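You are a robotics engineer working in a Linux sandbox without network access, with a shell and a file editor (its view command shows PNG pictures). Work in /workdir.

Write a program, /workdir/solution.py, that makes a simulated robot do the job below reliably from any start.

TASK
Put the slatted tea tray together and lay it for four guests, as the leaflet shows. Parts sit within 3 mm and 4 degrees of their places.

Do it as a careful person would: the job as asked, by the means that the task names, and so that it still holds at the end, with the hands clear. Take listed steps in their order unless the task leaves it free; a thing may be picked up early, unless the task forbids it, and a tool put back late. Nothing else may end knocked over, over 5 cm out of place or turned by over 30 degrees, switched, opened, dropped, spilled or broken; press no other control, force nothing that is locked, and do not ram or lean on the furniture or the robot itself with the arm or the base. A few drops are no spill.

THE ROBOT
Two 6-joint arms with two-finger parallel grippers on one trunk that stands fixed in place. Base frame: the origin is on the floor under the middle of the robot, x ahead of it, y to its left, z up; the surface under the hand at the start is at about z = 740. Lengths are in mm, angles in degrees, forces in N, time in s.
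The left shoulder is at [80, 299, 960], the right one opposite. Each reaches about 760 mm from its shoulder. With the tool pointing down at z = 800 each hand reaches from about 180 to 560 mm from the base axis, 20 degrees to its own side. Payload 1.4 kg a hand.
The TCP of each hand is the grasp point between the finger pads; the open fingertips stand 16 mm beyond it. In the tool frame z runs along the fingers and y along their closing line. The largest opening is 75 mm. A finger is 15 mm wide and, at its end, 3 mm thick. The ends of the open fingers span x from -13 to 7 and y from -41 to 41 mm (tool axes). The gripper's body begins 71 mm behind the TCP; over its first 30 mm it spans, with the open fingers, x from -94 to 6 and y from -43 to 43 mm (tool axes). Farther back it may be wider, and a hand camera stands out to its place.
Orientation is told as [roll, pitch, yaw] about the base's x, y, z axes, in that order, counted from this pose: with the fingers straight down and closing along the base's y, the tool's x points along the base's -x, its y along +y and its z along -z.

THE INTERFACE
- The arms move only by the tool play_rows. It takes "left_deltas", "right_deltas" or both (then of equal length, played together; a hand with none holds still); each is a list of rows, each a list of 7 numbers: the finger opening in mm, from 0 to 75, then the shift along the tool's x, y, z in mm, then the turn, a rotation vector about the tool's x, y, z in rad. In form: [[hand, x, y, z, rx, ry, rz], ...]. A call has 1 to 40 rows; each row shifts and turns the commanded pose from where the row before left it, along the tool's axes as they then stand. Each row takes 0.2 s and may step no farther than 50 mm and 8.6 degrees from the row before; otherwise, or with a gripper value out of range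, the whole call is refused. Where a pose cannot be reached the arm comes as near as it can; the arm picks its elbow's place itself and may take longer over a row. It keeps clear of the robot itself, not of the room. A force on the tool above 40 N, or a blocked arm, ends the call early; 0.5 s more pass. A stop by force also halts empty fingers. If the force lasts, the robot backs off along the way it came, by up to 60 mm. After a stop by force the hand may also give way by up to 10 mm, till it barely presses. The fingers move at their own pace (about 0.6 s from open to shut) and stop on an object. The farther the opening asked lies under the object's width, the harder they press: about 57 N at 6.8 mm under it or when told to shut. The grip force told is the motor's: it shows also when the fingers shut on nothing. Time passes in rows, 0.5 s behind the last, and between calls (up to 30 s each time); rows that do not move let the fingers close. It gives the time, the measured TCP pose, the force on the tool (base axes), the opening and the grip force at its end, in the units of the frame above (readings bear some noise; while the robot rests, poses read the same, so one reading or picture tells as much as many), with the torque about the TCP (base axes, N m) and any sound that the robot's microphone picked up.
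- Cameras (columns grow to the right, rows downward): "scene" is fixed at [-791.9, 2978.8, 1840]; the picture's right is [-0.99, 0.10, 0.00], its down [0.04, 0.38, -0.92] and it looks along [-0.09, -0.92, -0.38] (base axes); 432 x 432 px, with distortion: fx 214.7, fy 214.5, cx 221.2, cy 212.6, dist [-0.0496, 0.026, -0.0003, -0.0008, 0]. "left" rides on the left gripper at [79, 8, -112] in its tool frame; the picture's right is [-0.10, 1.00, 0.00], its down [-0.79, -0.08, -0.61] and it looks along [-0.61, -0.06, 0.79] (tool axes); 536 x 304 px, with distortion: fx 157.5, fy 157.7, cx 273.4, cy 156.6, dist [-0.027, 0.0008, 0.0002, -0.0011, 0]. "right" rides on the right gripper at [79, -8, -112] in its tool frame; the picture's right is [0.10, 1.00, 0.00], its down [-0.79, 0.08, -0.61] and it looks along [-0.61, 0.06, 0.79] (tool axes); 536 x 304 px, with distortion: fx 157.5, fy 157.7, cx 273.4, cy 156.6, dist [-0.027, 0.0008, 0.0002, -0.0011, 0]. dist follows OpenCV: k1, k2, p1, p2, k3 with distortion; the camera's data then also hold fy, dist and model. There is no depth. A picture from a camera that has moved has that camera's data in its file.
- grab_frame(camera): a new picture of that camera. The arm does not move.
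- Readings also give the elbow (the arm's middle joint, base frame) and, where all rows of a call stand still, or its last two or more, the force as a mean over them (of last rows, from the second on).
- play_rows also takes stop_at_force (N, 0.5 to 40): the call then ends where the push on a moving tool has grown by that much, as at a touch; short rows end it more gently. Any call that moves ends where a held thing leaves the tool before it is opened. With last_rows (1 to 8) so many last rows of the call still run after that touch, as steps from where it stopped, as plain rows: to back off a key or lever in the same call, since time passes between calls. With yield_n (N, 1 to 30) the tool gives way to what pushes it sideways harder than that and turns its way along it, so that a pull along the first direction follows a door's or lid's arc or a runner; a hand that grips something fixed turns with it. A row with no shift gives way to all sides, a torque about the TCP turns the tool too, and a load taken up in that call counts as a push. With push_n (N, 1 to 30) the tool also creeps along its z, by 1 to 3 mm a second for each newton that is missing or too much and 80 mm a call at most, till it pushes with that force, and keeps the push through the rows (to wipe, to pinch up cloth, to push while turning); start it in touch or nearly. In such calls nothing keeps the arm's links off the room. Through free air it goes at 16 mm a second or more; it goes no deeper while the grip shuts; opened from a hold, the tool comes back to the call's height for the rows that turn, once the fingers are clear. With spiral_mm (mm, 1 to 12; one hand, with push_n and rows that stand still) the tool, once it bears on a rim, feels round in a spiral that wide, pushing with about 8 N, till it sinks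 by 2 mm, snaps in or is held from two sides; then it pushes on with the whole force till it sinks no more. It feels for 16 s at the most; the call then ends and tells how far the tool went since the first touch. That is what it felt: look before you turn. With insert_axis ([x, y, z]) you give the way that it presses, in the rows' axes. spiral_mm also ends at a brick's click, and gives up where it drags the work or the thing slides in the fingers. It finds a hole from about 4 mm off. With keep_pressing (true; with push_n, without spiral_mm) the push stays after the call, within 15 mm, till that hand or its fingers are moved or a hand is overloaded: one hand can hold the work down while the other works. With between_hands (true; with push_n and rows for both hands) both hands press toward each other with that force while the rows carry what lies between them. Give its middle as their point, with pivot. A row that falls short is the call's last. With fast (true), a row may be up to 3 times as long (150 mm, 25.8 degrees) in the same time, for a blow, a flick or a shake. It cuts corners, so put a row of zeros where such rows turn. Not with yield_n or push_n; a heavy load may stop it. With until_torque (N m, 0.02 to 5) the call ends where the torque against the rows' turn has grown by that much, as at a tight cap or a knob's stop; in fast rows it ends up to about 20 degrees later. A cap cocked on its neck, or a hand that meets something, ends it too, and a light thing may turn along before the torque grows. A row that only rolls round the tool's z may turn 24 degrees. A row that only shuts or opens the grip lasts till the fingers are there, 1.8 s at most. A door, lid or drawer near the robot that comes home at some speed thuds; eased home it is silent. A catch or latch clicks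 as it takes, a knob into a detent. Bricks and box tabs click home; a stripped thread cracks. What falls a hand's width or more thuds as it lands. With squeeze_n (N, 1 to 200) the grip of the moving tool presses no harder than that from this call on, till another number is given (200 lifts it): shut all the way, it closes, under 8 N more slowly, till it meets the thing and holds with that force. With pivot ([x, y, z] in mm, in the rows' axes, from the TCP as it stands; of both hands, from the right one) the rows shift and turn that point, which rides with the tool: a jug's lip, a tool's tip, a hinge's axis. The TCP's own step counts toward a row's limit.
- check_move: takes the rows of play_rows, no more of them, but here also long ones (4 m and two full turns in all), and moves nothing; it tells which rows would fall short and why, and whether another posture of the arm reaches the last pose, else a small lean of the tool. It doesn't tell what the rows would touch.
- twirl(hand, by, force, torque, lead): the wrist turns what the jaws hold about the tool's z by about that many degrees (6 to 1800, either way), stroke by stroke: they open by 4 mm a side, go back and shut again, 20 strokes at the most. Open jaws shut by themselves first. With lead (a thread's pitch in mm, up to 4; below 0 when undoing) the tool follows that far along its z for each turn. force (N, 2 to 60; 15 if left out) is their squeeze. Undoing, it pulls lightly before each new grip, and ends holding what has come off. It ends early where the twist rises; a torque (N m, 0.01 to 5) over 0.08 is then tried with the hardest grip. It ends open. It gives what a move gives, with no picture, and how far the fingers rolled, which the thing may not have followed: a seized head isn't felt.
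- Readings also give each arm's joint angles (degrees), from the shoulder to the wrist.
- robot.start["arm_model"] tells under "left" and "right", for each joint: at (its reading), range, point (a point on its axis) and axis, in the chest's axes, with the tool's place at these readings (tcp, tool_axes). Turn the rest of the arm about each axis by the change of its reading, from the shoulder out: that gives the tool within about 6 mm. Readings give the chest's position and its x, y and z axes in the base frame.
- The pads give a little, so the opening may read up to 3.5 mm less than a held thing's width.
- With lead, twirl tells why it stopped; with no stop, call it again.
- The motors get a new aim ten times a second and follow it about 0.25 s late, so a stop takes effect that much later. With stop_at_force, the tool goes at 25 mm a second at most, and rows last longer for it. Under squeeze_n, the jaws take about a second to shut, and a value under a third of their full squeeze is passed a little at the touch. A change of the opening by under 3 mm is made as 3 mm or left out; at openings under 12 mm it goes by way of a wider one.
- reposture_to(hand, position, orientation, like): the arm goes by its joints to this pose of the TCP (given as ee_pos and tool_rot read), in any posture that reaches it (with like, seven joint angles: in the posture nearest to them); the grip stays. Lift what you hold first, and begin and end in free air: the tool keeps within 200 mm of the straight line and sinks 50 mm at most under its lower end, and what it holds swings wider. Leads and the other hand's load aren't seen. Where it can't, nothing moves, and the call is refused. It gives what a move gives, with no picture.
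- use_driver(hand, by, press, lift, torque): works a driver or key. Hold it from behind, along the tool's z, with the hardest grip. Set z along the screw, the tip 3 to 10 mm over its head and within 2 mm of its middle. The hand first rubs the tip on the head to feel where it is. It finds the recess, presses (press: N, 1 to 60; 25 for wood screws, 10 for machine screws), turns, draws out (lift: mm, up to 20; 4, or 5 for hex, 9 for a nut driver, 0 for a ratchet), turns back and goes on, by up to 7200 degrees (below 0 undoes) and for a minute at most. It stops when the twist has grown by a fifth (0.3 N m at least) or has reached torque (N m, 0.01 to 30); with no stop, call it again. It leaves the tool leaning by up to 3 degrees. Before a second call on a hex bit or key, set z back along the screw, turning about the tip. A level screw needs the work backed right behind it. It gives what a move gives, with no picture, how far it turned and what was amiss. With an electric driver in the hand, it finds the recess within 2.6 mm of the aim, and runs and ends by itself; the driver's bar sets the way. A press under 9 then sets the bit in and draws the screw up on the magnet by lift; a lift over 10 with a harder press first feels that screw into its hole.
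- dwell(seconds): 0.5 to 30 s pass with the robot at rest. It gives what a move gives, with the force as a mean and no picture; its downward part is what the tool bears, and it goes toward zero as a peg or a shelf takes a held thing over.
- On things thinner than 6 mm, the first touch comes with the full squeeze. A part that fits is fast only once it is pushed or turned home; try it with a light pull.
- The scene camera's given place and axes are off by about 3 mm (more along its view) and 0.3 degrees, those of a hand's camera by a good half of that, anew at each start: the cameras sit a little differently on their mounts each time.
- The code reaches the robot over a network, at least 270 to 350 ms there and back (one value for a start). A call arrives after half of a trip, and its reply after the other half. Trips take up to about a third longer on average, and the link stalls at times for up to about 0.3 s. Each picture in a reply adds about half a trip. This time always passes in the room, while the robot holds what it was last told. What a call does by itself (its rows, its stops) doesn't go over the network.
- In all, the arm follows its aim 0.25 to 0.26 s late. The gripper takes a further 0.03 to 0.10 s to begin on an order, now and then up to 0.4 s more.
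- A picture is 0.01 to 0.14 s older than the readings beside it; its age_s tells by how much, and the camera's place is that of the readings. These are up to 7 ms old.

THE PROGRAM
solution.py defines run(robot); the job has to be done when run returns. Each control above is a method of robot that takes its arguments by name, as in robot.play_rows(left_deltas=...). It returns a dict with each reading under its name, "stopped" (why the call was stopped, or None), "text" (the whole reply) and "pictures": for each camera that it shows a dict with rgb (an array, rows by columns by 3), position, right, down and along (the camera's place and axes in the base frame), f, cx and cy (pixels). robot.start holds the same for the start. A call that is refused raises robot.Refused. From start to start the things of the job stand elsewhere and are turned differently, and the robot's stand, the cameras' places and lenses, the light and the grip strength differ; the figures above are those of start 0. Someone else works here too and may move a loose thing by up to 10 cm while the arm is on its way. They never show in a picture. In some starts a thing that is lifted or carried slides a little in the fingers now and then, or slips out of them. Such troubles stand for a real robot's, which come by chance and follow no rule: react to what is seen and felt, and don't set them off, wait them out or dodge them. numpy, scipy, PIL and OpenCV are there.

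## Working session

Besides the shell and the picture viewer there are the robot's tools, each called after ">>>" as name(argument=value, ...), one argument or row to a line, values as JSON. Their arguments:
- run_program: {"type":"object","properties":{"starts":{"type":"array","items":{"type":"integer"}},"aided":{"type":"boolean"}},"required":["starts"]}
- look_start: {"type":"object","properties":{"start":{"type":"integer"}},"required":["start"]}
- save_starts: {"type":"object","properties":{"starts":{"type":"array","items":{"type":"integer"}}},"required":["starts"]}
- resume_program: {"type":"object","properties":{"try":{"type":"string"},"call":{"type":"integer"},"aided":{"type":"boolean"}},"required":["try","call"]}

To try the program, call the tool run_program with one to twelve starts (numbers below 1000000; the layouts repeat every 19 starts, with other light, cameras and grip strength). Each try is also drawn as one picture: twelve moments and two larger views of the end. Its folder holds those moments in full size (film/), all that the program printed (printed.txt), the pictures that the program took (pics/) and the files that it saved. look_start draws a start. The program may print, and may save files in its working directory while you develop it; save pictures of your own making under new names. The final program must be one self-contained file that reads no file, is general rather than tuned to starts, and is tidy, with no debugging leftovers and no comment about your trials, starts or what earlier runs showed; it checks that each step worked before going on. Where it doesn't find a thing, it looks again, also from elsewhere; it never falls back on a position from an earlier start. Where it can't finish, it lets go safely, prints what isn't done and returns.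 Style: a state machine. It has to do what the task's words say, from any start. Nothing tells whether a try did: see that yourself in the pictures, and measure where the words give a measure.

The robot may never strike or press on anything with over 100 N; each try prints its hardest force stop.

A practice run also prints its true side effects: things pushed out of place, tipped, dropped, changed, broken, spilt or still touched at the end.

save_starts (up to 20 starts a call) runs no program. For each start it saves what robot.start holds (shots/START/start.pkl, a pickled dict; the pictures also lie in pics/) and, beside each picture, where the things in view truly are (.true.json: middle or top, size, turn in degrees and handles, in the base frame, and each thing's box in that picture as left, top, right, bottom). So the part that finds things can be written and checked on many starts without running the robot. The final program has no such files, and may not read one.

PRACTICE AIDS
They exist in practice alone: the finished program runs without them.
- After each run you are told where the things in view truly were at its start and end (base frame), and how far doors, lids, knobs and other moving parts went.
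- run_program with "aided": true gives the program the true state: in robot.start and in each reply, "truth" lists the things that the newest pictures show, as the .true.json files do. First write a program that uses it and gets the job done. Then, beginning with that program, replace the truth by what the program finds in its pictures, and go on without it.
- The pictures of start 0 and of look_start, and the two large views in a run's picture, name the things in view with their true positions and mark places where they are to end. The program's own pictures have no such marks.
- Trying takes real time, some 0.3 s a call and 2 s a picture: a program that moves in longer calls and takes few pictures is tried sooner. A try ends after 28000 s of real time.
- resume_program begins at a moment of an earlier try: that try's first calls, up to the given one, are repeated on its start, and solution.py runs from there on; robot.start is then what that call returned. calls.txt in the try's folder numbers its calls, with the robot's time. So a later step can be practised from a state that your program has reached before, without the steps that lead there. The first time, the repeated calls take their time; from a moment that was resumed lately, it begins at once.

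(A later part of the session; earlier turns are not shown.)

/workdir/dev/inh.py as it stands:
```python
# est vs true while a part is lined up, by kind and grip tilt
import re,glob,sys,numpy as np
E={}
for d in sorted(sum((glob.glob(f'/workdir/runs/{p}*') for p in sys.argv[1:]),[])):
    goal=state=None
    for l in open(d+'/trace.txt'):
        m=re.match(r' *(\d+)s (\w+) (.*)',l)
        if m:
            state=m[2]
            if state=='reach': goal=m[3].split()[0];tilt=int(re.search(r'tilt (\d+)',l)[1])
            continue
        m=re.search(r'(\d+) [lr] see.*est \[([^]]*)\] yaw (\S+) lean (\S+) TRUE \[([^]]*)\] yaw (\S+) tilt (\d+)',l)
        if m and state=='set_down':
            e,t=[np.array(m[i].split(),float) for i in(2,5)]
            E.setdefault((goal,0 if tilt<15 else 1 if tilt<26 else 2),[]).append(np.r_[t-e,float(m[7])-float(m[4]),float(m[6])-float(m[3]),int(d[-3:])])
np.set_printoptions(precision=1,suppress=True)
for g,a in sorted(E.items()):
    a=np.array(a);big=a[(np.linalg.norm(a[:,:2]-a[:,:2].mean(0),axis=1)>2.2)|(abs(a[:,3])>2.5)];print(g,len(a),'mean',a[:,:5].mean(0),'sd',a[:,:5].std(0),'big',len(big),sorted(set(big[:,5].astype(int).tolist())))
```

```bash
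cd /workdir; awk '/reach teapot/{p=1} p' runs/033_start204/trace.txt | cut -c1-200 | head -150; cd dev; python3 fin.py 033; cd ..; python3 dev/inh.py 033 | grep cup
```

```text
   635s reach teapot left fam 0 at [302.4 809.  740.1] lean 0 tilt 30 to ('table', array([305., 705.]))
    432 l see  1  P0.96   grasp [49.1  1.1 81.7  0.2  0.7  0.4] M[302.4 809.  768.7] L0 T[318.0, 802.0, 768.0] -173.0 0
   642s grasp 
    434 l see  2  P0.84   grasp [24.3  3.1 46.  -1.  -0.1  0.7] M[302.5 808.9 768.7] L0 T[318.0, 802.0, 768.0] -173.0 0
    437 l see  2  P0.82   grasp [30.9  0.3 45.9 -0.   0.6 -0.3] M[302.4 808.9 768.7] L0 T[318.0, 802.0, 768.0] -173.0 0
    440 l see  2  P0.90   grasp [29.4  0.8 46.1 -0.   0.3 -0.1] M[302.3 808.9 768.7] L0 T[318.0, 802.0, 768.0] -173.0 0
    443 l see  2  P0.89   grasp [27.8  0.7 46.6 -0.  -0.  -0.2] M[302.2 808.9 768.7] L0 T[318.0, 802.0, 768.0] -173.0 0
    445 l see  1  P0.82   grasp [ 1.   1.1  1.2 -0.1 -0.1 -0.3] M[302.1 808.9 768.7] L0 T[318.0, 802.0, 768.0] -173.0 0
   663s carry width 58.2
    448 l see  2  P0.77   inhand [ 1.7 -0.4  2.   0.7  0.2 -0.6]
    450 l see  5F P0.83   est [ 6.4  0.7 25.6] yaw 0.6 lean 0.5 inhand [ 1.6 -0.4  2.3  0.7  0.4 -0.6]
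   666s set_aside 
    452 l see  5F P0.79   est [1.9 3.5 6.9] yaw -0.2 lean 0.6 inhand [ 1.6 -0.4  2.4  0.7  0.5 -0.6]
    455 l see  5F P0.81   est [-0.5  0.4  8.8] yaw 0.0 lean 0.3 inhand [ 1.7 -0.3  2.4  0.7  0.3 -0.6]
    457 l see  4F P0.77   est [-0.7 -0.7  2.3] yaw 0.0 lean 0.1 inhand [ 1.9 -0.3  2.5  0.6  0.3 -0.6]
   681s check width 66.1
    461 l see  8F P0.88   est [-3.1  0.1  0.1] yaw -0.3 lean 0.0 M[308.2 704.9 768.6] L0 T[321.0, 698.0, 768.0] 179.0 0
    463 l see  8F P0.92   est [-3.3  0.2  0.1] yaw -0.3 lean 0.0 M[308.3 704.8 768.6] L0 T[321.0, 698.0, 768.0] 179.0 0
   685s reach teapot left fam 0 at [308.3 704.8 740.1] lean 0 tilt 0 to ('teapot', array([396.1, 417.5]))
    465 l see  4F P0.83   grasp [ 1.6 -2.3 92.2  0.4  0.8 -0.2] M[308.  704.4 768.6] L0 T[321.0, 698.0, 768.0] 179.0 0
   689s grasp 
    467 l see  7F P0.92   grasp [-0.2 -3.4 56.4  0.2  0.   0. ] M[308.  704.3 768.6] L0 T[321.0, 698.0, 768.0] 179.0 0
    470 l see  7F P0.82   grasp [-0.1 -1.5 56.   0.5 -0.1 -0. ] M[308.1 704.2 768.6] L0 T[321.0, 698.0, 768.0] 179.0 0
    473 l see  7F P0.88   grasp [ 0.2  0.2 53.9  0.4 -0.1 -0.1] M[308.1 704.2 768.6] L0 T[321.0, 698.0, 768.0] 179.0 0
    475 l see  9F P0.93   grasp [ 0.2 -1.1 -1.  -0.   0.  -0.2] M[308.1 704.1 768.6] L0 T[321.0, 698.0, 768.0] 179.0 0
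   706s carry width 58.2
    478 l see  9F P0.86   inhand [-0.1  0.   1.9  0.1 -0.4 -3.5]
   TEXT 479 ['stopped in row 8 (left hand): the held thing left the tool; the commanded pose is now the measured one']
carry: the left arm was stopped: stopped in row 8 (left hand): the held thing left the tool; the commanded pose is now the measured one
   711s recover 
   717s search 
    485 l see 12F -- ['teapot']  M[351.2 592.6 768.5] L0 T[365.0, 564.0, 768.0] -145.0 94
    487 l see  8F -- ['teapot']  M[351.2 592.6 768.5] L0 T[365.0, 564.0, 768.0] -145.0 94
    489 l see  7F -- ['teapot']  M[351.2 592.6 768.5] L0 T[365.0, 564.0, 768.0] -145.0 94
    491 l see  8F -- ['teapot']  M[351.2 592.6 768.5] L0 T[365.0, 564.0, 768.0] -145.0 94
    493 l see  5F -- ['teapot']  M[351.2 592.6 768.5] L0 T[365.0, 564.0, 768.0] -145.0 94
   729s reach teapot left fam 8 at [335.4 594.1 772.6] lean 95 tilt 40 to None
    495 l see 10F P0.98   grasp [-57.8  -6.4  64.4   0.9  -1.6  -0.8]
   745s grasp 
    497 l see  9F P0.95   grasp [-32.9  -4.6  37.7   0.5  -1.5  -0.2]
    499 l see  6F P0.81   grasp [ -3.  -11.3   8.7 -23.4  -0.6 -14.3]
   756s carry width 55.9
    502 l see  7F P0.85   inhand [-1.6  9.  -6.6 24.7 -2.  17.4]
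   756s put_aside 
   756s carry width 55.9
    503 l see  7F P0.86   inhand [-1.7  8.8 -6.9 24.5 -2.3 17.7]
    505 l see 11F P0.87   est [  4.1 -22.    2. ] yaw -0.7 lean 1.4 inhand [-1.6  8.6 -7.1 24.2 -2.6 17.8]
   759s set_aside 
    507 l see  8F P0.86   est [ 4.1 -2.1 -1. ] yaw -1.0 lean 0.6 inhand [-1.5  8.5 -7.3 24.  -2.8 17.9]
    510 l see  9F P0.86   est [-0.1 -5.7 -1.5] yaw 0.1 lean 0.5 inhand [-1.5  8.5 -7.4 23.9 -2.8 18. ]
    513 l see  9F P0.90   est [ 0.  -8.7 -0.7] yaw 0.4 lean 0.3 inhand [-1.4  8.4 -7.5 23.7 -2.8 18.1]
    515 l see  9F P0.85   est [-0.2 -1.8  1. ] yaw 0.5 lean 0.1 inhand [-1.4  8.3 -7.6 23.5 -2.1 18.2]
   778s search 
    520 l see 12F -- ['teapot']  est [-2.1 27.3 -0.8] yaw 0.4 lean 86.6
    522 l see  7F -- ['teapot']  est [-2.1 27.3 -0.8] yaw 0.4 lean 86.6
    524 l see  7F -- ['teapot']  est [-2.1 27.3 -0.8] yaw 0.4 lean 86.6
    526 l see  8F -- ['teapot']  est [-2.1 27.3 -0.8] yaw 0.4 lean 86.6
    528 l see  4F -- ['teapot']  est [-2.1 27.3 -0.8] yaw 0.4 lean 86.6
   795s reach teapot left fam 8 at [336.2 584.1 771.3] lean 94 tilt 24 to None
    530 l see  9F P0.94   grasp [-21.3 -32.3  77.4   1.4  -3.   -2.5]
   811s grasp 
    532 l see  8F P0.88   grasp [ -6.2 -15.5  46.8   0.3  -0.4   0.9]
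    535 l see  8F P0.93   grasp [ -7.6 -17.4  48.   -0.4  -0.4   0.1]
    537 l see  7F --   grasp [-2.7 -1.2 11.8 -0.6 -0.4 -0.4]
    540 l see  7F --   grasp [-2.7 -1.  12.2 -0.4 -0.5 -0.2]
   829s carry width 56.7
    543 l see  7F --   inhand [ 0.2 -1.2 -2.4 -0.1  0.2 -0. ]
   829s put_aside 
   829s carry width 56.7
    544 l see  7F --   inhand [ 0.2 -1.1 -2.3 -0.2  0.2 -0. ]
    546 l see  6F --   est [-13.8 -15.8   7.9] yaw -0.6 lean 0.6 inhand [ 0.2 -1.1 -2.3 -0.2  0.2 -0. ]
   835s set_aside 
    548 l see  5F --   est [-4.4 -5.9  1.9] yaw -0.5 lean 0.3 inhand [ 0.1 -1.1 -2.2 -0.2  0.2 -0. ]
    550 l see  5F --   est [ 0.9  1.3 -0.8] yaw 0.1 lean 0.4 inhand [ 0.1 -1.1 -2.2 -0.2  0.2 -0. ]
   850s search 
    555 l see  9F -- ['teapot']  est [16.1 16.4 -7.3] yaw 0.2 lean 73.2
    557 l see  7F -- ['teapot']  est [16.1 16.4 -7.3] yaw 0.2 lean 73.2
    559 l see  8F -- ['teapot']  est [16.1 16.4 -7.3] yaw 0.2 lean 73.2
    561 l see  7F -- ['teapot']  est [16.1 16.4 -7.3] yaw 0.2 lean 73.2
    563 l see  4F -- ['teapot']  est [16.1 16.4 -7.3] yaw 0.2 lean 73.2
   866s reach teapot left fam 8 at [367.  565.  776.7] lean 107 tilt 30 to None
    565 l see 12F P0.95   grasp [-39.5 -21.   71.4   3.   -4.4  -1.6]
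   882s grasp 
    567 l see 10F P0.95   grasp [-16.3  -7.3  47.2  -0.1  -1.4  -0. ]
    570 l see 10F P0.95   grasp [-18.9  -8.8  46.9   0.   -0.1  -0.4]
    572 l see  8F P0.83   grasp [ -4.8  -6.9  12.3 -20.8  -5.5  -6.6]
    575 l see  7F --   grasp [-5.9 12.2 11.8 -5.  -0.9 -2.1]
   902s carry width 58.4
    578 l see  8F --   inhand [  6.7  -9.  -12.9   4.2   1.4   1.8]
   902s put_aside 
   902s carry width 58.4
    579 l see  8F --   inhand [  6.7  -9.  -12.9   4.2   1.4   1.8]
    581 l see 10F --   est [ -2.3 -21.    1.3] yaw -1.0 lean 1.3 inhand [  6.7  -9.  -12.9   4.2   1.4   1.8]
   910s set_aside 
    583 l see  8F --   est [-2.8 -5.1  0.4] yaw 0.0 lean 0.4 inhand [  6.7  -9.  -12.9   4.2   1.4   1.8]
    586 l see  9F --   est [-5.6 -7.5 -0.7] yaw 0.2 lean 0.4 inhand [  6.7  -9.  -12.9   4.2   1.4   1.8]
    588 l see  7F --   est [-1.4 -0.5  0.1] yaw -0.1 lean 0.6 inhand [  6.7  -9.  -12.9   4.2   1.4   1.8]
   929s search 
    593 l see  9F -- ['teapot']  est [10.6 26.8  0.8] yaw 0.2 lean 91.3
    595 l see  7F -- ['teapot']  est [10.6 26.8  0.8] yaw 0.2 lean 91.3
    597 l see  7  -- ['teapot']  est [10.6 26.8  0.8] yaw 0.2 lean 91.3
    599 l see  8F -- ['teapot']  est [10.6 26.8  0.8] yaw 0.2 lean 91.3
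    601 l see  4F -- ['teapot']  est [10.6 26.8  0.8] yaw 0.2 lean 91.3
   946s reach teapot left fam 8 at [352.6 602.4 775.5] lean 104 tilt 32 to None
    603 l see 11F P0.95   grasp [-42.9 -14.3  73.9   2.2  -6.   -2.8]
   960s grasp 
    605 l see  8F P0.94   grasp [-14.9 -10.6  43.    0.9  -1.    0.9]
    608 l see  8F P0.96   grasp [-20.3  -9.2  46.7  -0.   -0.6  -0.2]
    610 l see  7F P0.91   grasp [ -5.1  -8.3  12.2 -23.4  -5.9  -8.5]
    613 l see  6F P0.83   grasp [ 3.6  9.8 -3.   6.3  3.4  2.9]
   980s carry width 57.3
    616 l see  6F P0.90   inhand [ -4.9   0.1   8.4  -9.8 -10.5  -8.6]
   980s put_aside 
   980s carry width 57.3
    617 l see  6F P0.87   inhand [ -5.    0.2   8.4  -9.7 -10.8  -8.7]
    619 l see  7F P0.88   est [-16.6 -16.3   1.8] yaw -0.1 lean 1.1 inhand [ -5.    0.3   8.7  -9.8 -10.8  -8.8]
   985s set_aside 
    621 l see  7F P0.85   est [-4.  -5.2  0.7] yaw -0.3 lean 0.3 inhand [ -5.1   0.3   8.4  -9.7 -11.1  -8.8]
    623 l see  7F P0.84   est [ 0.7 -1.3  0.2] yaw -0.8 lean 0.4 inhand [ -5.1   0.3   8.5  -9.7 -11.   -8.8]
   996s search 
    628 l see  9F -- ['teapot'] 
    630 l see  7F -- ['teapot'] 
    632 l see  9F -- ['teapot'] 
    634 l see  8F -- ['teapot'] 
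    636 l see  3F -- ['teapot'] 
  1012s reach teapot left fam 8 at [384.2 603.7 772.2] lean 94 tilt 41 to None
    638 l see 13F P0.96   grasp [-58.5  -7.8  66.4   1.1  -2.1  -0. ]
  1027s grasp 
    640 l see 11F P0.95   grasp [-28.1  -6.2  36.1   0.9  -1.3   0. ]
    643 l see 11F P0.94   grasp [-31.3  -2.8  39.8  -0.   -0.3  -0.2]
    645 l see  8F P0.90   grasp [ -3.7  -8.2   7.7 -22.2  -3.3 -13. ]
    648 l see 10F P0.61   grasp [ -4.6  -4.6   9.  -11.9  -2.7  -9. ]
  1047s carry width 55.4
    651 l see 10F P0.61   inhand [ 0.1  2.7 -9.1 12.8  1.4 10.3]
  1047s put_aside 
  1047s carry width 55.4
    652 l see 10F P0.70   est [ -7.2 -24.   -5.4] yaw -11.7 lean 11.3 inhand [-1.1  3.7 -9.5 14.8  0.8 12.8]
    654 l see  9F P0.77   est [ -2.5 -19.4  -1.2] yaw -2.4 lean 0.7 inhand [-1.7  4.4 -9.4 16.2  0.3 14. ]
  1051s set_aside 
    656 l see  8F P0.86   est [ 1.6 -5.  -1.2] yaw -1.6 lean 0.1 inhand [-1.9  4.9 -9.2 17.2  0.1 14.8]
    659 l see  8F P0.87   est [ 2.1 -6.1 -0.3] yaw -1.8 lean 0.2 inhand [-2.   5.2 -9.  17.9  0.1 15.3]
    662 l see  8F P0.88   est [-3.8 -6.6 -0.7] yaw -0.6 lean 0.2 inhand [-2.1  5.4 -9.  18.3 -0.  15.6]
    664 l see  8F P0.85   est [-2.  -1.1  2.1] yaw -0.7 lean 1.0 inhand [-1.7  5.7 -9.  18.7  1.2 16.1]
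  1070s search 
    669 l see  9F -- ['teapot']  est [ 4.2 28.7  2.7] yaw -0.3 lean 91.1
    671 l see  8F -- ['teapot']  est [ 4.2 28.7  2.7] yaw -0.3 lean 91.1
    673 l see 11F -- ['teapot']  est [ 4.2 28.7  2.7] yaw -0.3 lean 91.1
    675 l see  7F -- ['teapot']  est [ 4.2 28.7  2.7] yaw -0.3 lean 91.1
    677 l see  2  -- ['teapot']  est [ 4.2 28.7  2.7] yaw -0.3 lean 91.1
  1087s reach teapot left fam 8 at [401.3 597.  771.6] lean 94 tilt 41 to None
033_start198 rip pan 1.0 slat 1.0 teapot 0.0 lid 1.0 pitcher 1.4/1 sieve 2.2 cup 1.4
033_start199 rip pan 1.0 slat 1.4 teapot 0.0 lid 1.0 pitcher 1.4 sieve 2.2 cup 2.0
033_start200 rip pan 1.0 slat 1.4 teapot 1.0 lid 1.0 pitcher 0.0/1 sieve 1.0 cup 1.4
033_start201 rip pan 1.0 slat 1.4 teapot 1.0 lid 1.0 pitcher 0.0 sieve 1.4 cup 1.4
033_start202 rip pan 1.0 slat 1.0 teapot 1.0/1 lid 2.2 pitcher 0.0/1 sieve 1.4 cup 1.0
033_start203 rip pan 0.0 slat 1.0 teapot 1.0 lid 0.0 pitcher 0.0 sieve 1.0 cup 1.4
033_start204 no inspect
033_start205 rip pan 1.0 slat 1.0 teapot 1.4 lid 2.2 pitcher 1.0/1 sieve 2.2 cup 2.0
033_start206 rip pan 0.0 slat 1.0 teapot 1.0 lid 1.0 pitcher 1.0/1 sieve 1.0 cup 1.4
033_start207 rip pan 1.0 slat 1.4 teapot 1.4 lid 1.0 pitcher 0.0/1 sieve 1.4 cup 1.4
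033_start208 rip pan 1.0 slat 1.4 teapot 1.0 lid 1.0 pitcher 0.0/2 sieve 1.0 cup 1.4
033_start213 rip pan 1.4 slat 1.4 teapot 1.0 lid 1.0 pitcher 1.4/1 sieve 0.0 cup 1.4
('cup', 0) 136 mean [ 0.1 -0.2 -0.   0.5  0. ] sd [0.6 0.4 0.7 0.6 0. ] big 0 []
('cup', 1) 39 mean [0.  0.3 0.8 0.2 0. ] sd [1.  0.4 0.5 0.5 0. ] big 0 []
('cup', 2) 24 mean [ 0.4  2.5 -1.6  0.8  0. ] sd [0.7 1.6 2.1 1.9 0. ] big 5 [203, 205]
```

```bash
cd /workdir; cat src/f_planner.py
```

```text
# ----------------------------------------------------------------------------------------------------------- planner

FINGERTIP = 16.0
TILTS = (-30, -20, -10, 0, 10, 20, 30, 38, 45, 50, 54, 58, 61)
ALL_ROUND = np.arange(0, 360, 15)
STAGING_COST, TIPS_BACK = 30.0, 27.0
TALLEST = PITCHER.height + SIEVE.height - SIEVE.plug
TRUNK = ((160, 400, 885), (120, 380, 1030))
GUARDED = np.array([(x, y, -71.0) for x in (-94, 6) for y in (-43, 43)] + [(6.5, y, FINGERTIP) for y in (-41, 41)])
GUARD_FRONT = np.array([177] * 4 + [165] * 2)


class Grips:
    """A family of ways to hold a shape, as tool poses in its axes; those of one kind differ only by its symmetry.

    The pads touch the shape at the height `contact`, `depth` above the fingertips. Lifted by `entry` they are clear of it.
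    With a skew (twist, roll, shift) the hand comes in at another pose, and the part gives way as the fingers close.
    """

    def __init__(self, shape, width, opening, contact, depth, squeeze, headings, offsets=(0,), skews=((0, 0, 0),),
                 tilts=TILTS, cost=0.0):
        self.width, self.opening, self.release, self.squeeze = width, opening, width + (2 if shape is SLAT else 9), squeeze
        self.entry, self.least_cost = shape.height - contact + depth + 7, cost
        yaw, tilt, offset, skew = (grid.ravel() for grid in np.meshgrid(headings, tilts, offsets, range(len(skews))))
        twist, roll, shift = np.array(skews, float)[skew].T
        dip = np.maximum(0, depth * np.cos(np.radians(tilt)) + 5.5 * np.abs(np.sin(np.radians(tilt))) - depth)
        spot = flat(0, 0, contact + dip, yaw) @ flat(offset, 0, 0)
        tool = pose(R=turn(1, -tilt) @ DOWN) @ flat(0, 0, depth - FINGERTIP)
        held, approach = spot @ tool, spot @ flat(0, shift, 0, twist) @ pose(R=turn(0, roll)) @ tool
        closed, wide = (np.vstack([Gripper(sign).cloud(gap) for sign in (-1, 1)]) for gap in (width + 9, opening))
        tips = apply(approach, wide[wide[:, 2] > 10])[..., 2].min(1)
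        approach = raised(approach, np.where(roll != 0, 0.3 - tips, 0))

        def clear(T, cloud, lifts):
            points = np.vstack([apply(raised(T, lift), cloud) for lift in lifts])
            return shape.distance(points[points[:, 2] < shape.height + 3]).min(initial=9) > 2

        fits = np.array([clear(a, closed, (0, 12, 24)) and clear(b, wide, (0, 12, 24)) for a, b in zip(held, approach)])
        self.held, self.approach = held[fits], approach[fits]
        self.cost = (cost + 0.35 * np.abs(tilt) + 0.008 * tilt ** 2 + 0.2 * np.abs(offset) + 0.2 * np.maximum(offset, 0)
                     + 0.5 * np.abs(twist) + 0.3 * np.abs(shift))[fits]
        kinds = np.c_[yaw % (shape.period or 1), tilt, offset][fits]
        _, self.samples, self.kind = np.unique(kinds, axis=0, return_index=True, return_inverse=True)

    def best_of_kind(self, costs):
        best = np.full(len(self.samples), np.inf)
        np.minimum.at(best, self.kind, costs)
        return best[self.kind]


class Pinches:
    """Ways to hold a part that has fallen over: from all round some lines through it, each the y axis of a pose. As the
    tool can lean only so far, the part still leans by `left` when it is set down."""
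    least_cost = 50.0

    def __init__(self, shape, width, opening, squeeze, lines):
        self.width, self.opening, self.release, self.squeeze = width, opening, opening, squeeze
        self.entry = 50
        tilt, depth = (grid.ravel() for grid in np.meshgrid(np.arange(0, 360, 9), (4, 9)))
        held = (lines[:, None] @ pose(R=turn(1, tilt)) @ flat(0, 0, depth - FINGERTIP)).reshape(-1, 4, 4)
        cloud = Gripper(1).cloud(width + 12)
        fits = shape.distance(apply(held, cloud[cloud[:, 2] > -80])).min(1) > 2
        self.held = self.approach = held[fits]
        self.left = np.maximum(90 * self.held[:, 2, 1] ** 2, 180 - lean(self.held) - np.where(self.held[:, 2, 0] < 0, 53, 35))
        self.cost = self.least_cost + self.left + 60 * (self.left > TIPS_BACK) + np.tile(9 - depth, len(lines))[fits]


def either_way(*angles):
    return sorted({(base + sign * angle) % 360 for base in (0, 180) for sign in (-1, 1) for angle in angles})


# The first family of each shape is the one to set it in its place with; the others only fetch it from an awkward spot.
GRIPS = {
    PAN: [Grips(PAN, 6, 30, 17, 8, 45, (0, 180), (-16, 0))],
    SLAT: [Grips(SLAT, 30, 46, 10, 6, 40, (90, 270), (-60, -30, 0, 25, 50)),
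           Grips(SLAT, 30, 46, 10, 6, 40, (90, 270), (-45, 0, 45), [(0, r, s * r) for r in (-10, 10) for s in (0, -0.45)],
                 (-20, 0, 20), 25),
           Grips(SLAT, 30, 62, 10, 6, 40, (90, 270), (-62, -30, 0), [(t, 0, 0) for t in (-30, -15, 15, 30)], TILTS[3:11], 20),
           Grips(SLAT, 30, 75, 10, 6, 40, (90, 270), (-50, -25, 0), [(t, 0, 0) for t in (-50, -42, 42, 50)], TILTS[6:12], 60)],
    TEAPOT: [Grips(TEAPOT, 57, 75, 20, 10, 25, either_way(0, 15, 30, 40, 48, 55, 62)),
             Grips(TEAPOT, 42, 58, 52, 7, 30, ALL_ROUND, tilts=TILTS[3:], cost=15),
             Grips(TEAPOT, 7.5, 36, 36, 12, 45, (0, 180), (-46,), [(t, 0, 0) for t in (-20, -10, 0, 10, 20)], TILTS[3:], 20)],
    PITCHER: [Grips(PITCHER, 56, 75, 22, 10, 25, either_way(0, 15, 30, 45, 60)),
              Grips(PITCHER, 50, 70, 54, 8, 30, either_way(0, 15, 30, 45, 60), tilts=TILTS[7:], cost=10)],
    SIEVE: [Grips(SIEVE, 58, 75, 24.5, 8, 15, ALL_ROUND)],
    LID: [Grips(LID, 12, 34, 23.5, 6, 18, ALL_ROUND)],
    CUP: [Grips(CUP, 47.5, 75, 30.5, 11, 16, ALL_ROUND),
          Grips(CUP, 47.5, 75, 30.5, 7, 16, ALL_ROUND, tilts=TILTS[8:], cost=10)]}
UPWARDS = pose(R=turn(0, np.array([90, -90])))
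PINCHES = {
    PAN: [],
    SLAT: [Pinches(SLAT, 12, 34, 40, np.vstack([flat(x, y, 6) @ UPWARDS for x in (-9, 9) for y in (-25, 0, 25)]))],
    TEAPOT: [Pinches(TEAPOT, 57, 75, 25, np.vstack([flat(0, 0, 20, ALL_ROUND), flat(0, 0, 28.5, ALL_ROUND[::3]) @ UPWARDS[0]]))],
    PITCHER: [Pinches(PITCHER, 56, 75, 25, flat(0, 0, 22, ALL_ROUND))],
    SIEVE: [Pinches(SIEVE, 57, 75, 15, flat(0, 0, 21, ALL_ROUND)), Pinches(SIEVE, 36, 56, 15, flat(0, 0, 7, ALL_ROUND))],
    LID: [Pinches(LID, 42, 64, 15, flat(0, 0, 9, ALL_ROUND)), Pinches(LID, 31, 56, 15, flat(0, 0, 3, ALL_ROUND))],
    CUP: [Pinches(CUP, 47, 75, 16, flat(0, 0, 29, ALL_ROUND)), Pinches(CUP, 43, 70, 16, flat(0, 0, 17, ALL_ROUND))]}


def sole(shape):
    """A sparse grid over the shape's footprint."""
    return np.unique(((shape.skin / 8).round() * 8).clip(shape.skin.min(0), shape.skin.max(0)) * (1, 1, 0), axis=0)


def symmetries(shape):
    return flat(0, 0, 0, np.arange(0, 360, shape.period or 10))


def grown(heights, margin):
    return cv2.dilate(heights, cv2.getStructuringElement(cv2.MORPH_ELLIPSE, (2 * margin // GRID + 1,) * 2))


def trunk_depth(points):
    """How deep the points reach into the room that the robot's trunk may take up."""
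    x, y, z = np.moveaxis(points, -1, 0)
    return np.max([np.minimum.reduce([front - x, side - np.abs(y), top - z]) for front, side, top in TRUNK], axis=(0, -1))


def trunk_margin(hand, q):
    """How far the gripper stays out of the zone in which the robot guards its trunk."""
    x, y, z = np.moveaxis(apply(hand.forward(q), GUARDED), -1, 0)
    return np.maximum.reduce([x - GUARD_FRONT, np.abs(y) - 420, z - 897]).min(-1)


class Plan(NamedTuple):
    """How to take a part, and the pose to leave it in: its place, a spot on the table, or none that is known yet."""
    cost: float = np.inf
    hand: Hand = None
    grips: Grips = None
    grip: int = 0
    spot: np.ndarray = None


def cheapest(*plans):
    return min(plans, key=lambda plan: plan.cost)


class Planner:
    """Chooses grips and routes over a height map of the table, from which the part in question is left out.
    While a part is lost, an empty hand keeps over whatever might stand on the table or the tray."""

    def __init__(self, world, part=None):
        self.world, self.part = world, part
        parts, trunk = relief(other for other in world.known() if part is None or part not in (other, other.parent)), relief(())
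        if part is None and not world.frame.lost and any(other.lost for other in world.known() if other.shape is not SLAT):
            parts = np.maximum(parts, TABLE + TALLEST + FRAME.height * (relief([world.frame]) > TABLE))
        for x, y, z in TRUNK:
            rows, columns = cells_under(np.array([(x, -y), (x, y)]), GRID)
            trunk[:rows[0], columns[0]:columns[1]] = z
        leaflet = cv2.resize(world.leaflet(), parts.shape[::-1], interpolation=cv2.INTER_NEAREST) + TABLE
        self.tops = {margin: np.maximum(leaflet, grown(np.maximum(parts, trunk), margin)) for margin in (0, 4, 10, 20)}
        self.tops["passing"] = np.maximum(grown(parts, 20) + 18, leaflet)
        self.tops["tall"] = cv2.dilate(np.maximum(trunk, leaflet), np.ones((31, 31))) + 10

    def depths(self, points, *margins):
        """How deep the points reach under the things on the table, when these are grown by each margin."""
        cells = cells_under(points, GRID)
        return [(self.tops[margin][cells] - points[..., 2]).max(-1) for margin in margins]

    def reach_costs(self, hand, tools):
        """How near each pose takes the arm to the ends of its joints, or to where the robot guards its trunk."""
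        q, margin = hand.joints_for(tools)
        above, upper_margin = hand.joints_for(raised(tools, GRIPS[self.part.shape][0].entry + 15))
        margin = np.minimum.reduce([margin, upper_margin + 1, trunk_margin(hand, q) + 2, trunk_margin(hand, above) + 2])
        stretched = np.maximum(0, 38 - np.minimum(q, above)[..., 2])
        return np.where(margin > 3, 0.6 * np.maximum(0, 25 - margin) + 4 * np.maximum(0, 13 - margin) + 8 * stretched, np.inf)

    def costs(self, hand, tools, opening):
        """What speaks against each tool pose: the arm's limits, and things close to the gripper."""
        costs = self.reach_costs(hand, tools)
        near = np.flatnonzero(costs < np.inf)
        cloud = hand.gripper.cloud(opening)
        tips, body = (apply(tools[near], cloud[which]) for which in (cloud[:, 2] > -12, cloud[:, 2] <= -12))
        if self.part.shape is SLAT and opening < GRIPS[SLAT][0].opening:
            tips[..., 2] += 10 * (tips[..., 2] > TABLE + 25)
        (touch, close, loose), (hit, beside) = self.depths(tips, 0, 4, 10), self.depths(body, 10, 20)
        costs[near] += np.where((touch > 0) | (hit > -4), np.inf,
                                25 * (close > 0) + 6 * (loose > 0) + 2 * np.maximum(0, hit + 12) + 5 * (beside > -10))
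        return costs

    def pick_opening(self, grips):
        in_pocket = self.part.shape is SLAT and TABLE + FRAME.ledge_top - 8 < self.part.pose[2, 3] < TABLE + FRAME.height - 3
        return grips.release + 1 if in_pocket and lean(self.part.pose) < 15 else grips.opening

    def pick_costs(self, hand, grips, at, opening):
        costs = self.costs(hand, at @ grips.approach, opening) + grips.cost
        if isinstance(grips, Pinches):
            costs += 80 * np.abs((at @ grips.held)[:, 2, 1]) + 0.2 * (180 - lean(at @ grips.held))
            near, cloud = costs < np.inf, hand.gripper.cloud(opening - 6)
            coming = inverse(at) @ raised(at @ grips.held[near, None], np.array([8, 16, 28, 40]))
            costs[near] += 50 * (self.part.shape.distance(apply(coming, cloud[cloud[:, 2] > -45])) < 0).any((1, 2))
        elif grips.least_cost:
            swung = apply(at @ grips.approach @ inverse(grips.held), sole(self.part.shape)) * (1, 1, 0) + at[2, 3] * UP
            costs += 40 * (self.depths(swung, 4)[0] > 3)
        return costs

    def place_costs(self, hand, grips, at):
        """For each grip, the cost of the best way to set the part down at a pose with it."""
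        return grips.best_of_kind(self.costs(hand, at @ grips.held, grips.release))

    def picks(self, grips, banned):
        """For each hand, the cost of taking the part with each grip."""
        picks = {hand: self.pick_costs(hand, grips, self.part.resting, self.pick_opening(grips)) for hand in self.world.hands}
        for hand, family, grip in banned:
            picks[hand][grip if family is grips else []] += 60
        return picks

    def plan(self, target, banned=(), direct=True):
        leaning = lean(self.part.pose)
        best = self.plan_upright(target, banned, direct) if leaning < 45 else Plan()
        for grips in PINCHES[self.part.shape] if best.cost == np.inf and leaning > 10 else ():
            best = cheapest(best, *(Plan(costs.min(), hand, grips, costs.argmin()) for hand, costs in self.picks(grips, banned).items()))
        return best

    def plan_upright(self, target, banned, direct):
        families, hands, best = GRIPS[self.part.shape], self.world.hands, Plan()
        main = families[0]
        places = {hand: self.place_costs(hand, main, target) + main.cost + 60 * (lean(main.held) < 149) for hand in hands}
        onward = min((costs + main.cost).min() for costs in places.values())
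        for grips in families:
            if grips.least_cost + STAGING_COST * (grips is not main) > best.cost:
                continue
            picks = self.picks(grips, banned)
            for hand in hands if grips is main and direct else ():
                costs = picks[hand] + places[hand]
                best = cheapest(best, Plan(costs.min(), hand, grips, costs.argmin(), target))
            for hand in hands:
                if picks[hand].min() + STAGING_COST + onward < best.cost:
                    best = cheapest(best, self.staging(hand, grips, picks[hand], places))
        return best

    def free_spots(self):
        """Poses at which the part would stand on bare table, well clear of the others."""
        shape, world = self.part.shape, self.world
        x, y, z = world.cells[::3, ::3][world.work_area()[::3, ::3]].T
        spots = flat(x[:, None], y[:, None], z[:, None], np.arange(0, shape.period or 1, 30)).reshape(-1, 4, 4)
        footprint = apply(spots, sole(shape)[::1 + len(sole(shape)) // 100])
        return spots[(self.depths(footprint, 20)[0] < 1) & world.work_area()[cells_under(footprint, CELL)].all(-1)]

    def staging(self, hand, grips, picks, places):
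        """The best plan that leaves the part on the table, from where some hand can take it on to the target."""
        main, spots, best = GRIPS[self.part.shape][0], self.free_spots(), Plan()
        if not len(spots):
            return best
        rough, onward = np.full((2, len(spots)), np.inf)
        for k in np.argsort(picks)[:6]:
            tools = spots[:, None] @ grips.held[grips.kind == grips.kind[k]][::1 if self.part.shape.period else 3]
            rough = np.minimum(rough, picks[k] + self.reach_costs(hand, tools).min(1))
        for other, costs in places.items():
            costs = costs + main.cost
            for k in np.argsort(costs + 0.01 * np.cos(np.arange(len(costs))))[:6]:
                onward = np.minimum(onward, costs[k] + self.reach_costs(other, spots @ main.held[k]))
        haul = 0.03 * length(spots[:, :2, 3] - self.part.pose[:2, 3])
        rough += onward + haul + STAGING_COST
        for tried, i in enumerate(np.argsort(rough)[:200]):
            if rough[i] >= best.cost or tried > 30 and best.cost < np.inf:
                break
            there = picks + self.place_costs(hand, grips, spots[i])
            rest = min((self.pick_costs(other, main, spots[i], main.opening) + costs).min() for other, costs in places.items())
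            best = cheapest(best, Plan(there.min() + rest + haul[i] + STAGING_COST, hand, grips, there.argmin(), spots[i]))
        return best

    def spot_for(self, hand, opening):
        """A pose on the table for the held part: upright, or so nearly that it tips upright; else lying as it is, but
        where it can be taken better; else as nearly upright as it can be."""
        shape, held, best = self.part.shape, inverse(self.part.local), (np.inf, None)
        spots, fingers = self.free_spots(), apply(held, hand.gripper.cloud(opening))
        if not shape.period == 360:
            spots = (spots[:, None] @ symmetries(shape)[::1 if shape.period else 3]).reshape(-1, 4, 4)
        lefts = np.unique(np.maximum(0, 180 - lean(held) - np.array([61, 53, 45, 35])))
        attitudes, lying = [nudge(np.r_[0, 0, 0, unit(np.cross(held[:3, 2], -UP)) * left]) for left in lefts], pose(R=self.part.pose[:3, :3])
        for attitude in attitudes + [lying]:
            penalty = 100 if attitude is lying else 2 * lean(attitude) + 300 * (lean(attitude) > TIPS_BACK + 3)
            penalty += 600 * max(0, abs((attitude @ held)[2, 1]) - 0.45)
            if penalty > best[0] or not len(spots):
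                continue
            x, y, _ = attitude[:3, :3] @ shape.middle
            lowest = min(apply(attitude, shape.extremes)[:, 2].min(), apply(attitude, fingers)[:, 2].min() - 2)
            poses = spots @ flat(-x, -y, -lowest) @ attitude
            costs = self.costs(hand, poses @ held, opening) + penalty + 0.03 * length(poses[:, :2, 3] - self.part.pose[:2, 3])
            if attitude is lying:
                costs[costs < np.inf] += self.righting_costs(poses[costs < np.inf], lying)
            best = min(best, (costs.min(), poses[costs.argmin()]), key=lambda option: option[0])
        return best[1]

    def righting_costs(self, poses, attitude):
        """The cost of taking a part that lies at each of some poses so that it can be stood up."""
        costs = np.full(len(poses), np.inf)
        for grips, hand in product(PINCHES[self.part.shape], self.world.hands):
            tools = attitude @ grips.held
            own = grips.cost + 80 * np.abs(tools[:, 2, 1]) + np.where((grips.left < TIPS_BACK) & (lean(tools) > 125), 0, np.inf)
            for k in np.argsort(own)[:min(5, (own < np.inf).sum())]:
                costs = np.minimum(costs, own[k] + self.costs(hand, poses @ grips.held[k], grips.opening))
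        return costs

    def turn_for(self, hand, target, opening):
        """The turn of the held part, among those that look alike, with which it is best set down; None if there is none."""
        turns = symmetries(self.part.shape)
        tools = target @ turns @ inverse(self.part.local)
        costs = self.costs(hand, tools, opening) + 0.02 * np.abs(hand.joints_for(tools)[0][:, 5])
        return turns[costs.argmin()] if costs.min() < np.inf else None

    def viewpoint(self, hand, point, height, spin=0.0):
        """The tool pose from which the camera best sees a point from about this height; None if there is none."""
        towards = np.degrees(np.arctan2(*(point - hand.shoulder)[1::-1]))
        tilt, swerve, rise = (grid.ravel() for grid in np.meshgrid(np.arange(-20, 51, 10), (-30, 0, 30), (0, 40, 80)))
        R = turn(2, towards + spin + swerve) @ turn(1, -tilt) @ DOWN
        ray = R @ unit(np.array([-0.3, 0, 1]))
        tools = pose(point + ray * ((height + rise) / ray[:, 2])[:, None] - R @ hand.mount[:3, 3], R)
        clear = self.depths(apply(tools, hand.gripper.cloud(WIDE_OPEN)), 20)[0] < -20
        costs = np.where(clear & (hand.joints_for(tools)[1] > 15), np.abs(tilt) + np.abs(swerve) + 0.5 * rise, np.inf)
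        return tools[costs.argmin()] if costs.min() < np.inf else None

    def route(self, hand, target):
        """Joint readings that lead to a tool pose: up, across as low as is safe for a load that may swing, and down."""
        points = hand.gripper.cloud(hand.opening or hand.width)
        if self.part is not None and self.part.parent is hand:
            load = apply(self.part.local, np.vstack([sole(self.part.shape), self.part.shape.extremes]))
            points = np.vstack([points, load, *apply(pose(R=turn(1, np.array([-15, 15]))), load)])
        end, distance, best = hand.joints_near(target), length(target[:3, 3] - hand.pose[:3, 3]), (np.inf, None)
        share = np.linspace(0, 1, 3 + int(np.abs(end - hand.q).max() / 1.5 + distance / 20))
        direct = hand.pose_at(hand.q + share[:, None] * (end - hand.q))
        allowed = max(-8, trunk_depth(apply(direct[[0, -1]], points)).max() + 2)
        inward = unit((hand.shoulder - direct[:, :3, 3]) * (1, 1, 0)) * np.sin(np.pi * share)[:, None] ** 0.7
        for bow, bearing in ((0, 0), (50, 0), (50, 180), (60, 90), (60, 270), (110, 0), (110, 180), (130, 90), (130, 270)):
            if 0.5 * bow >= best[0]:
                break
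            base, lift = pose(bow * inward @ turn(2, bearing)) @ direct, np.zeros(len(share))
            for _ in range(5):
                way = hand.joints_near(raised(base, lift))
                swept = apply(hand.pose_at(way), points)
                lacking, near = self.depths(swept, "passing", "tall")
                lacking = np.maximum(lacking, 30.0 * ((trunk_margin(hand, way) < 1) | (trunk_depth(swept) > allowed)))
                if lacking.max() < 3:
                    break
                lift = np.maximum(lift, lift + lacking)
                lift = np.minimum(np.maximum.accumulate(lift), np.maximum.accumulate(lift[::-1])[::-1])
            cost = lift.max() + 0.5 * bow + 150 * (near > 0).mean()
            if lacking.max() < 10 and cost < best[0]:
                up, down = (hand.joints_near(raised(base[i], lift[i] * np.linspace(0, 1, 5))) for i in (0, -1))
                best = cost, np.vstack([up[1:], way, down[::-1]])
        if best[1] is None:
            raise Trouble("there is no clear way")
        return best[1]
```

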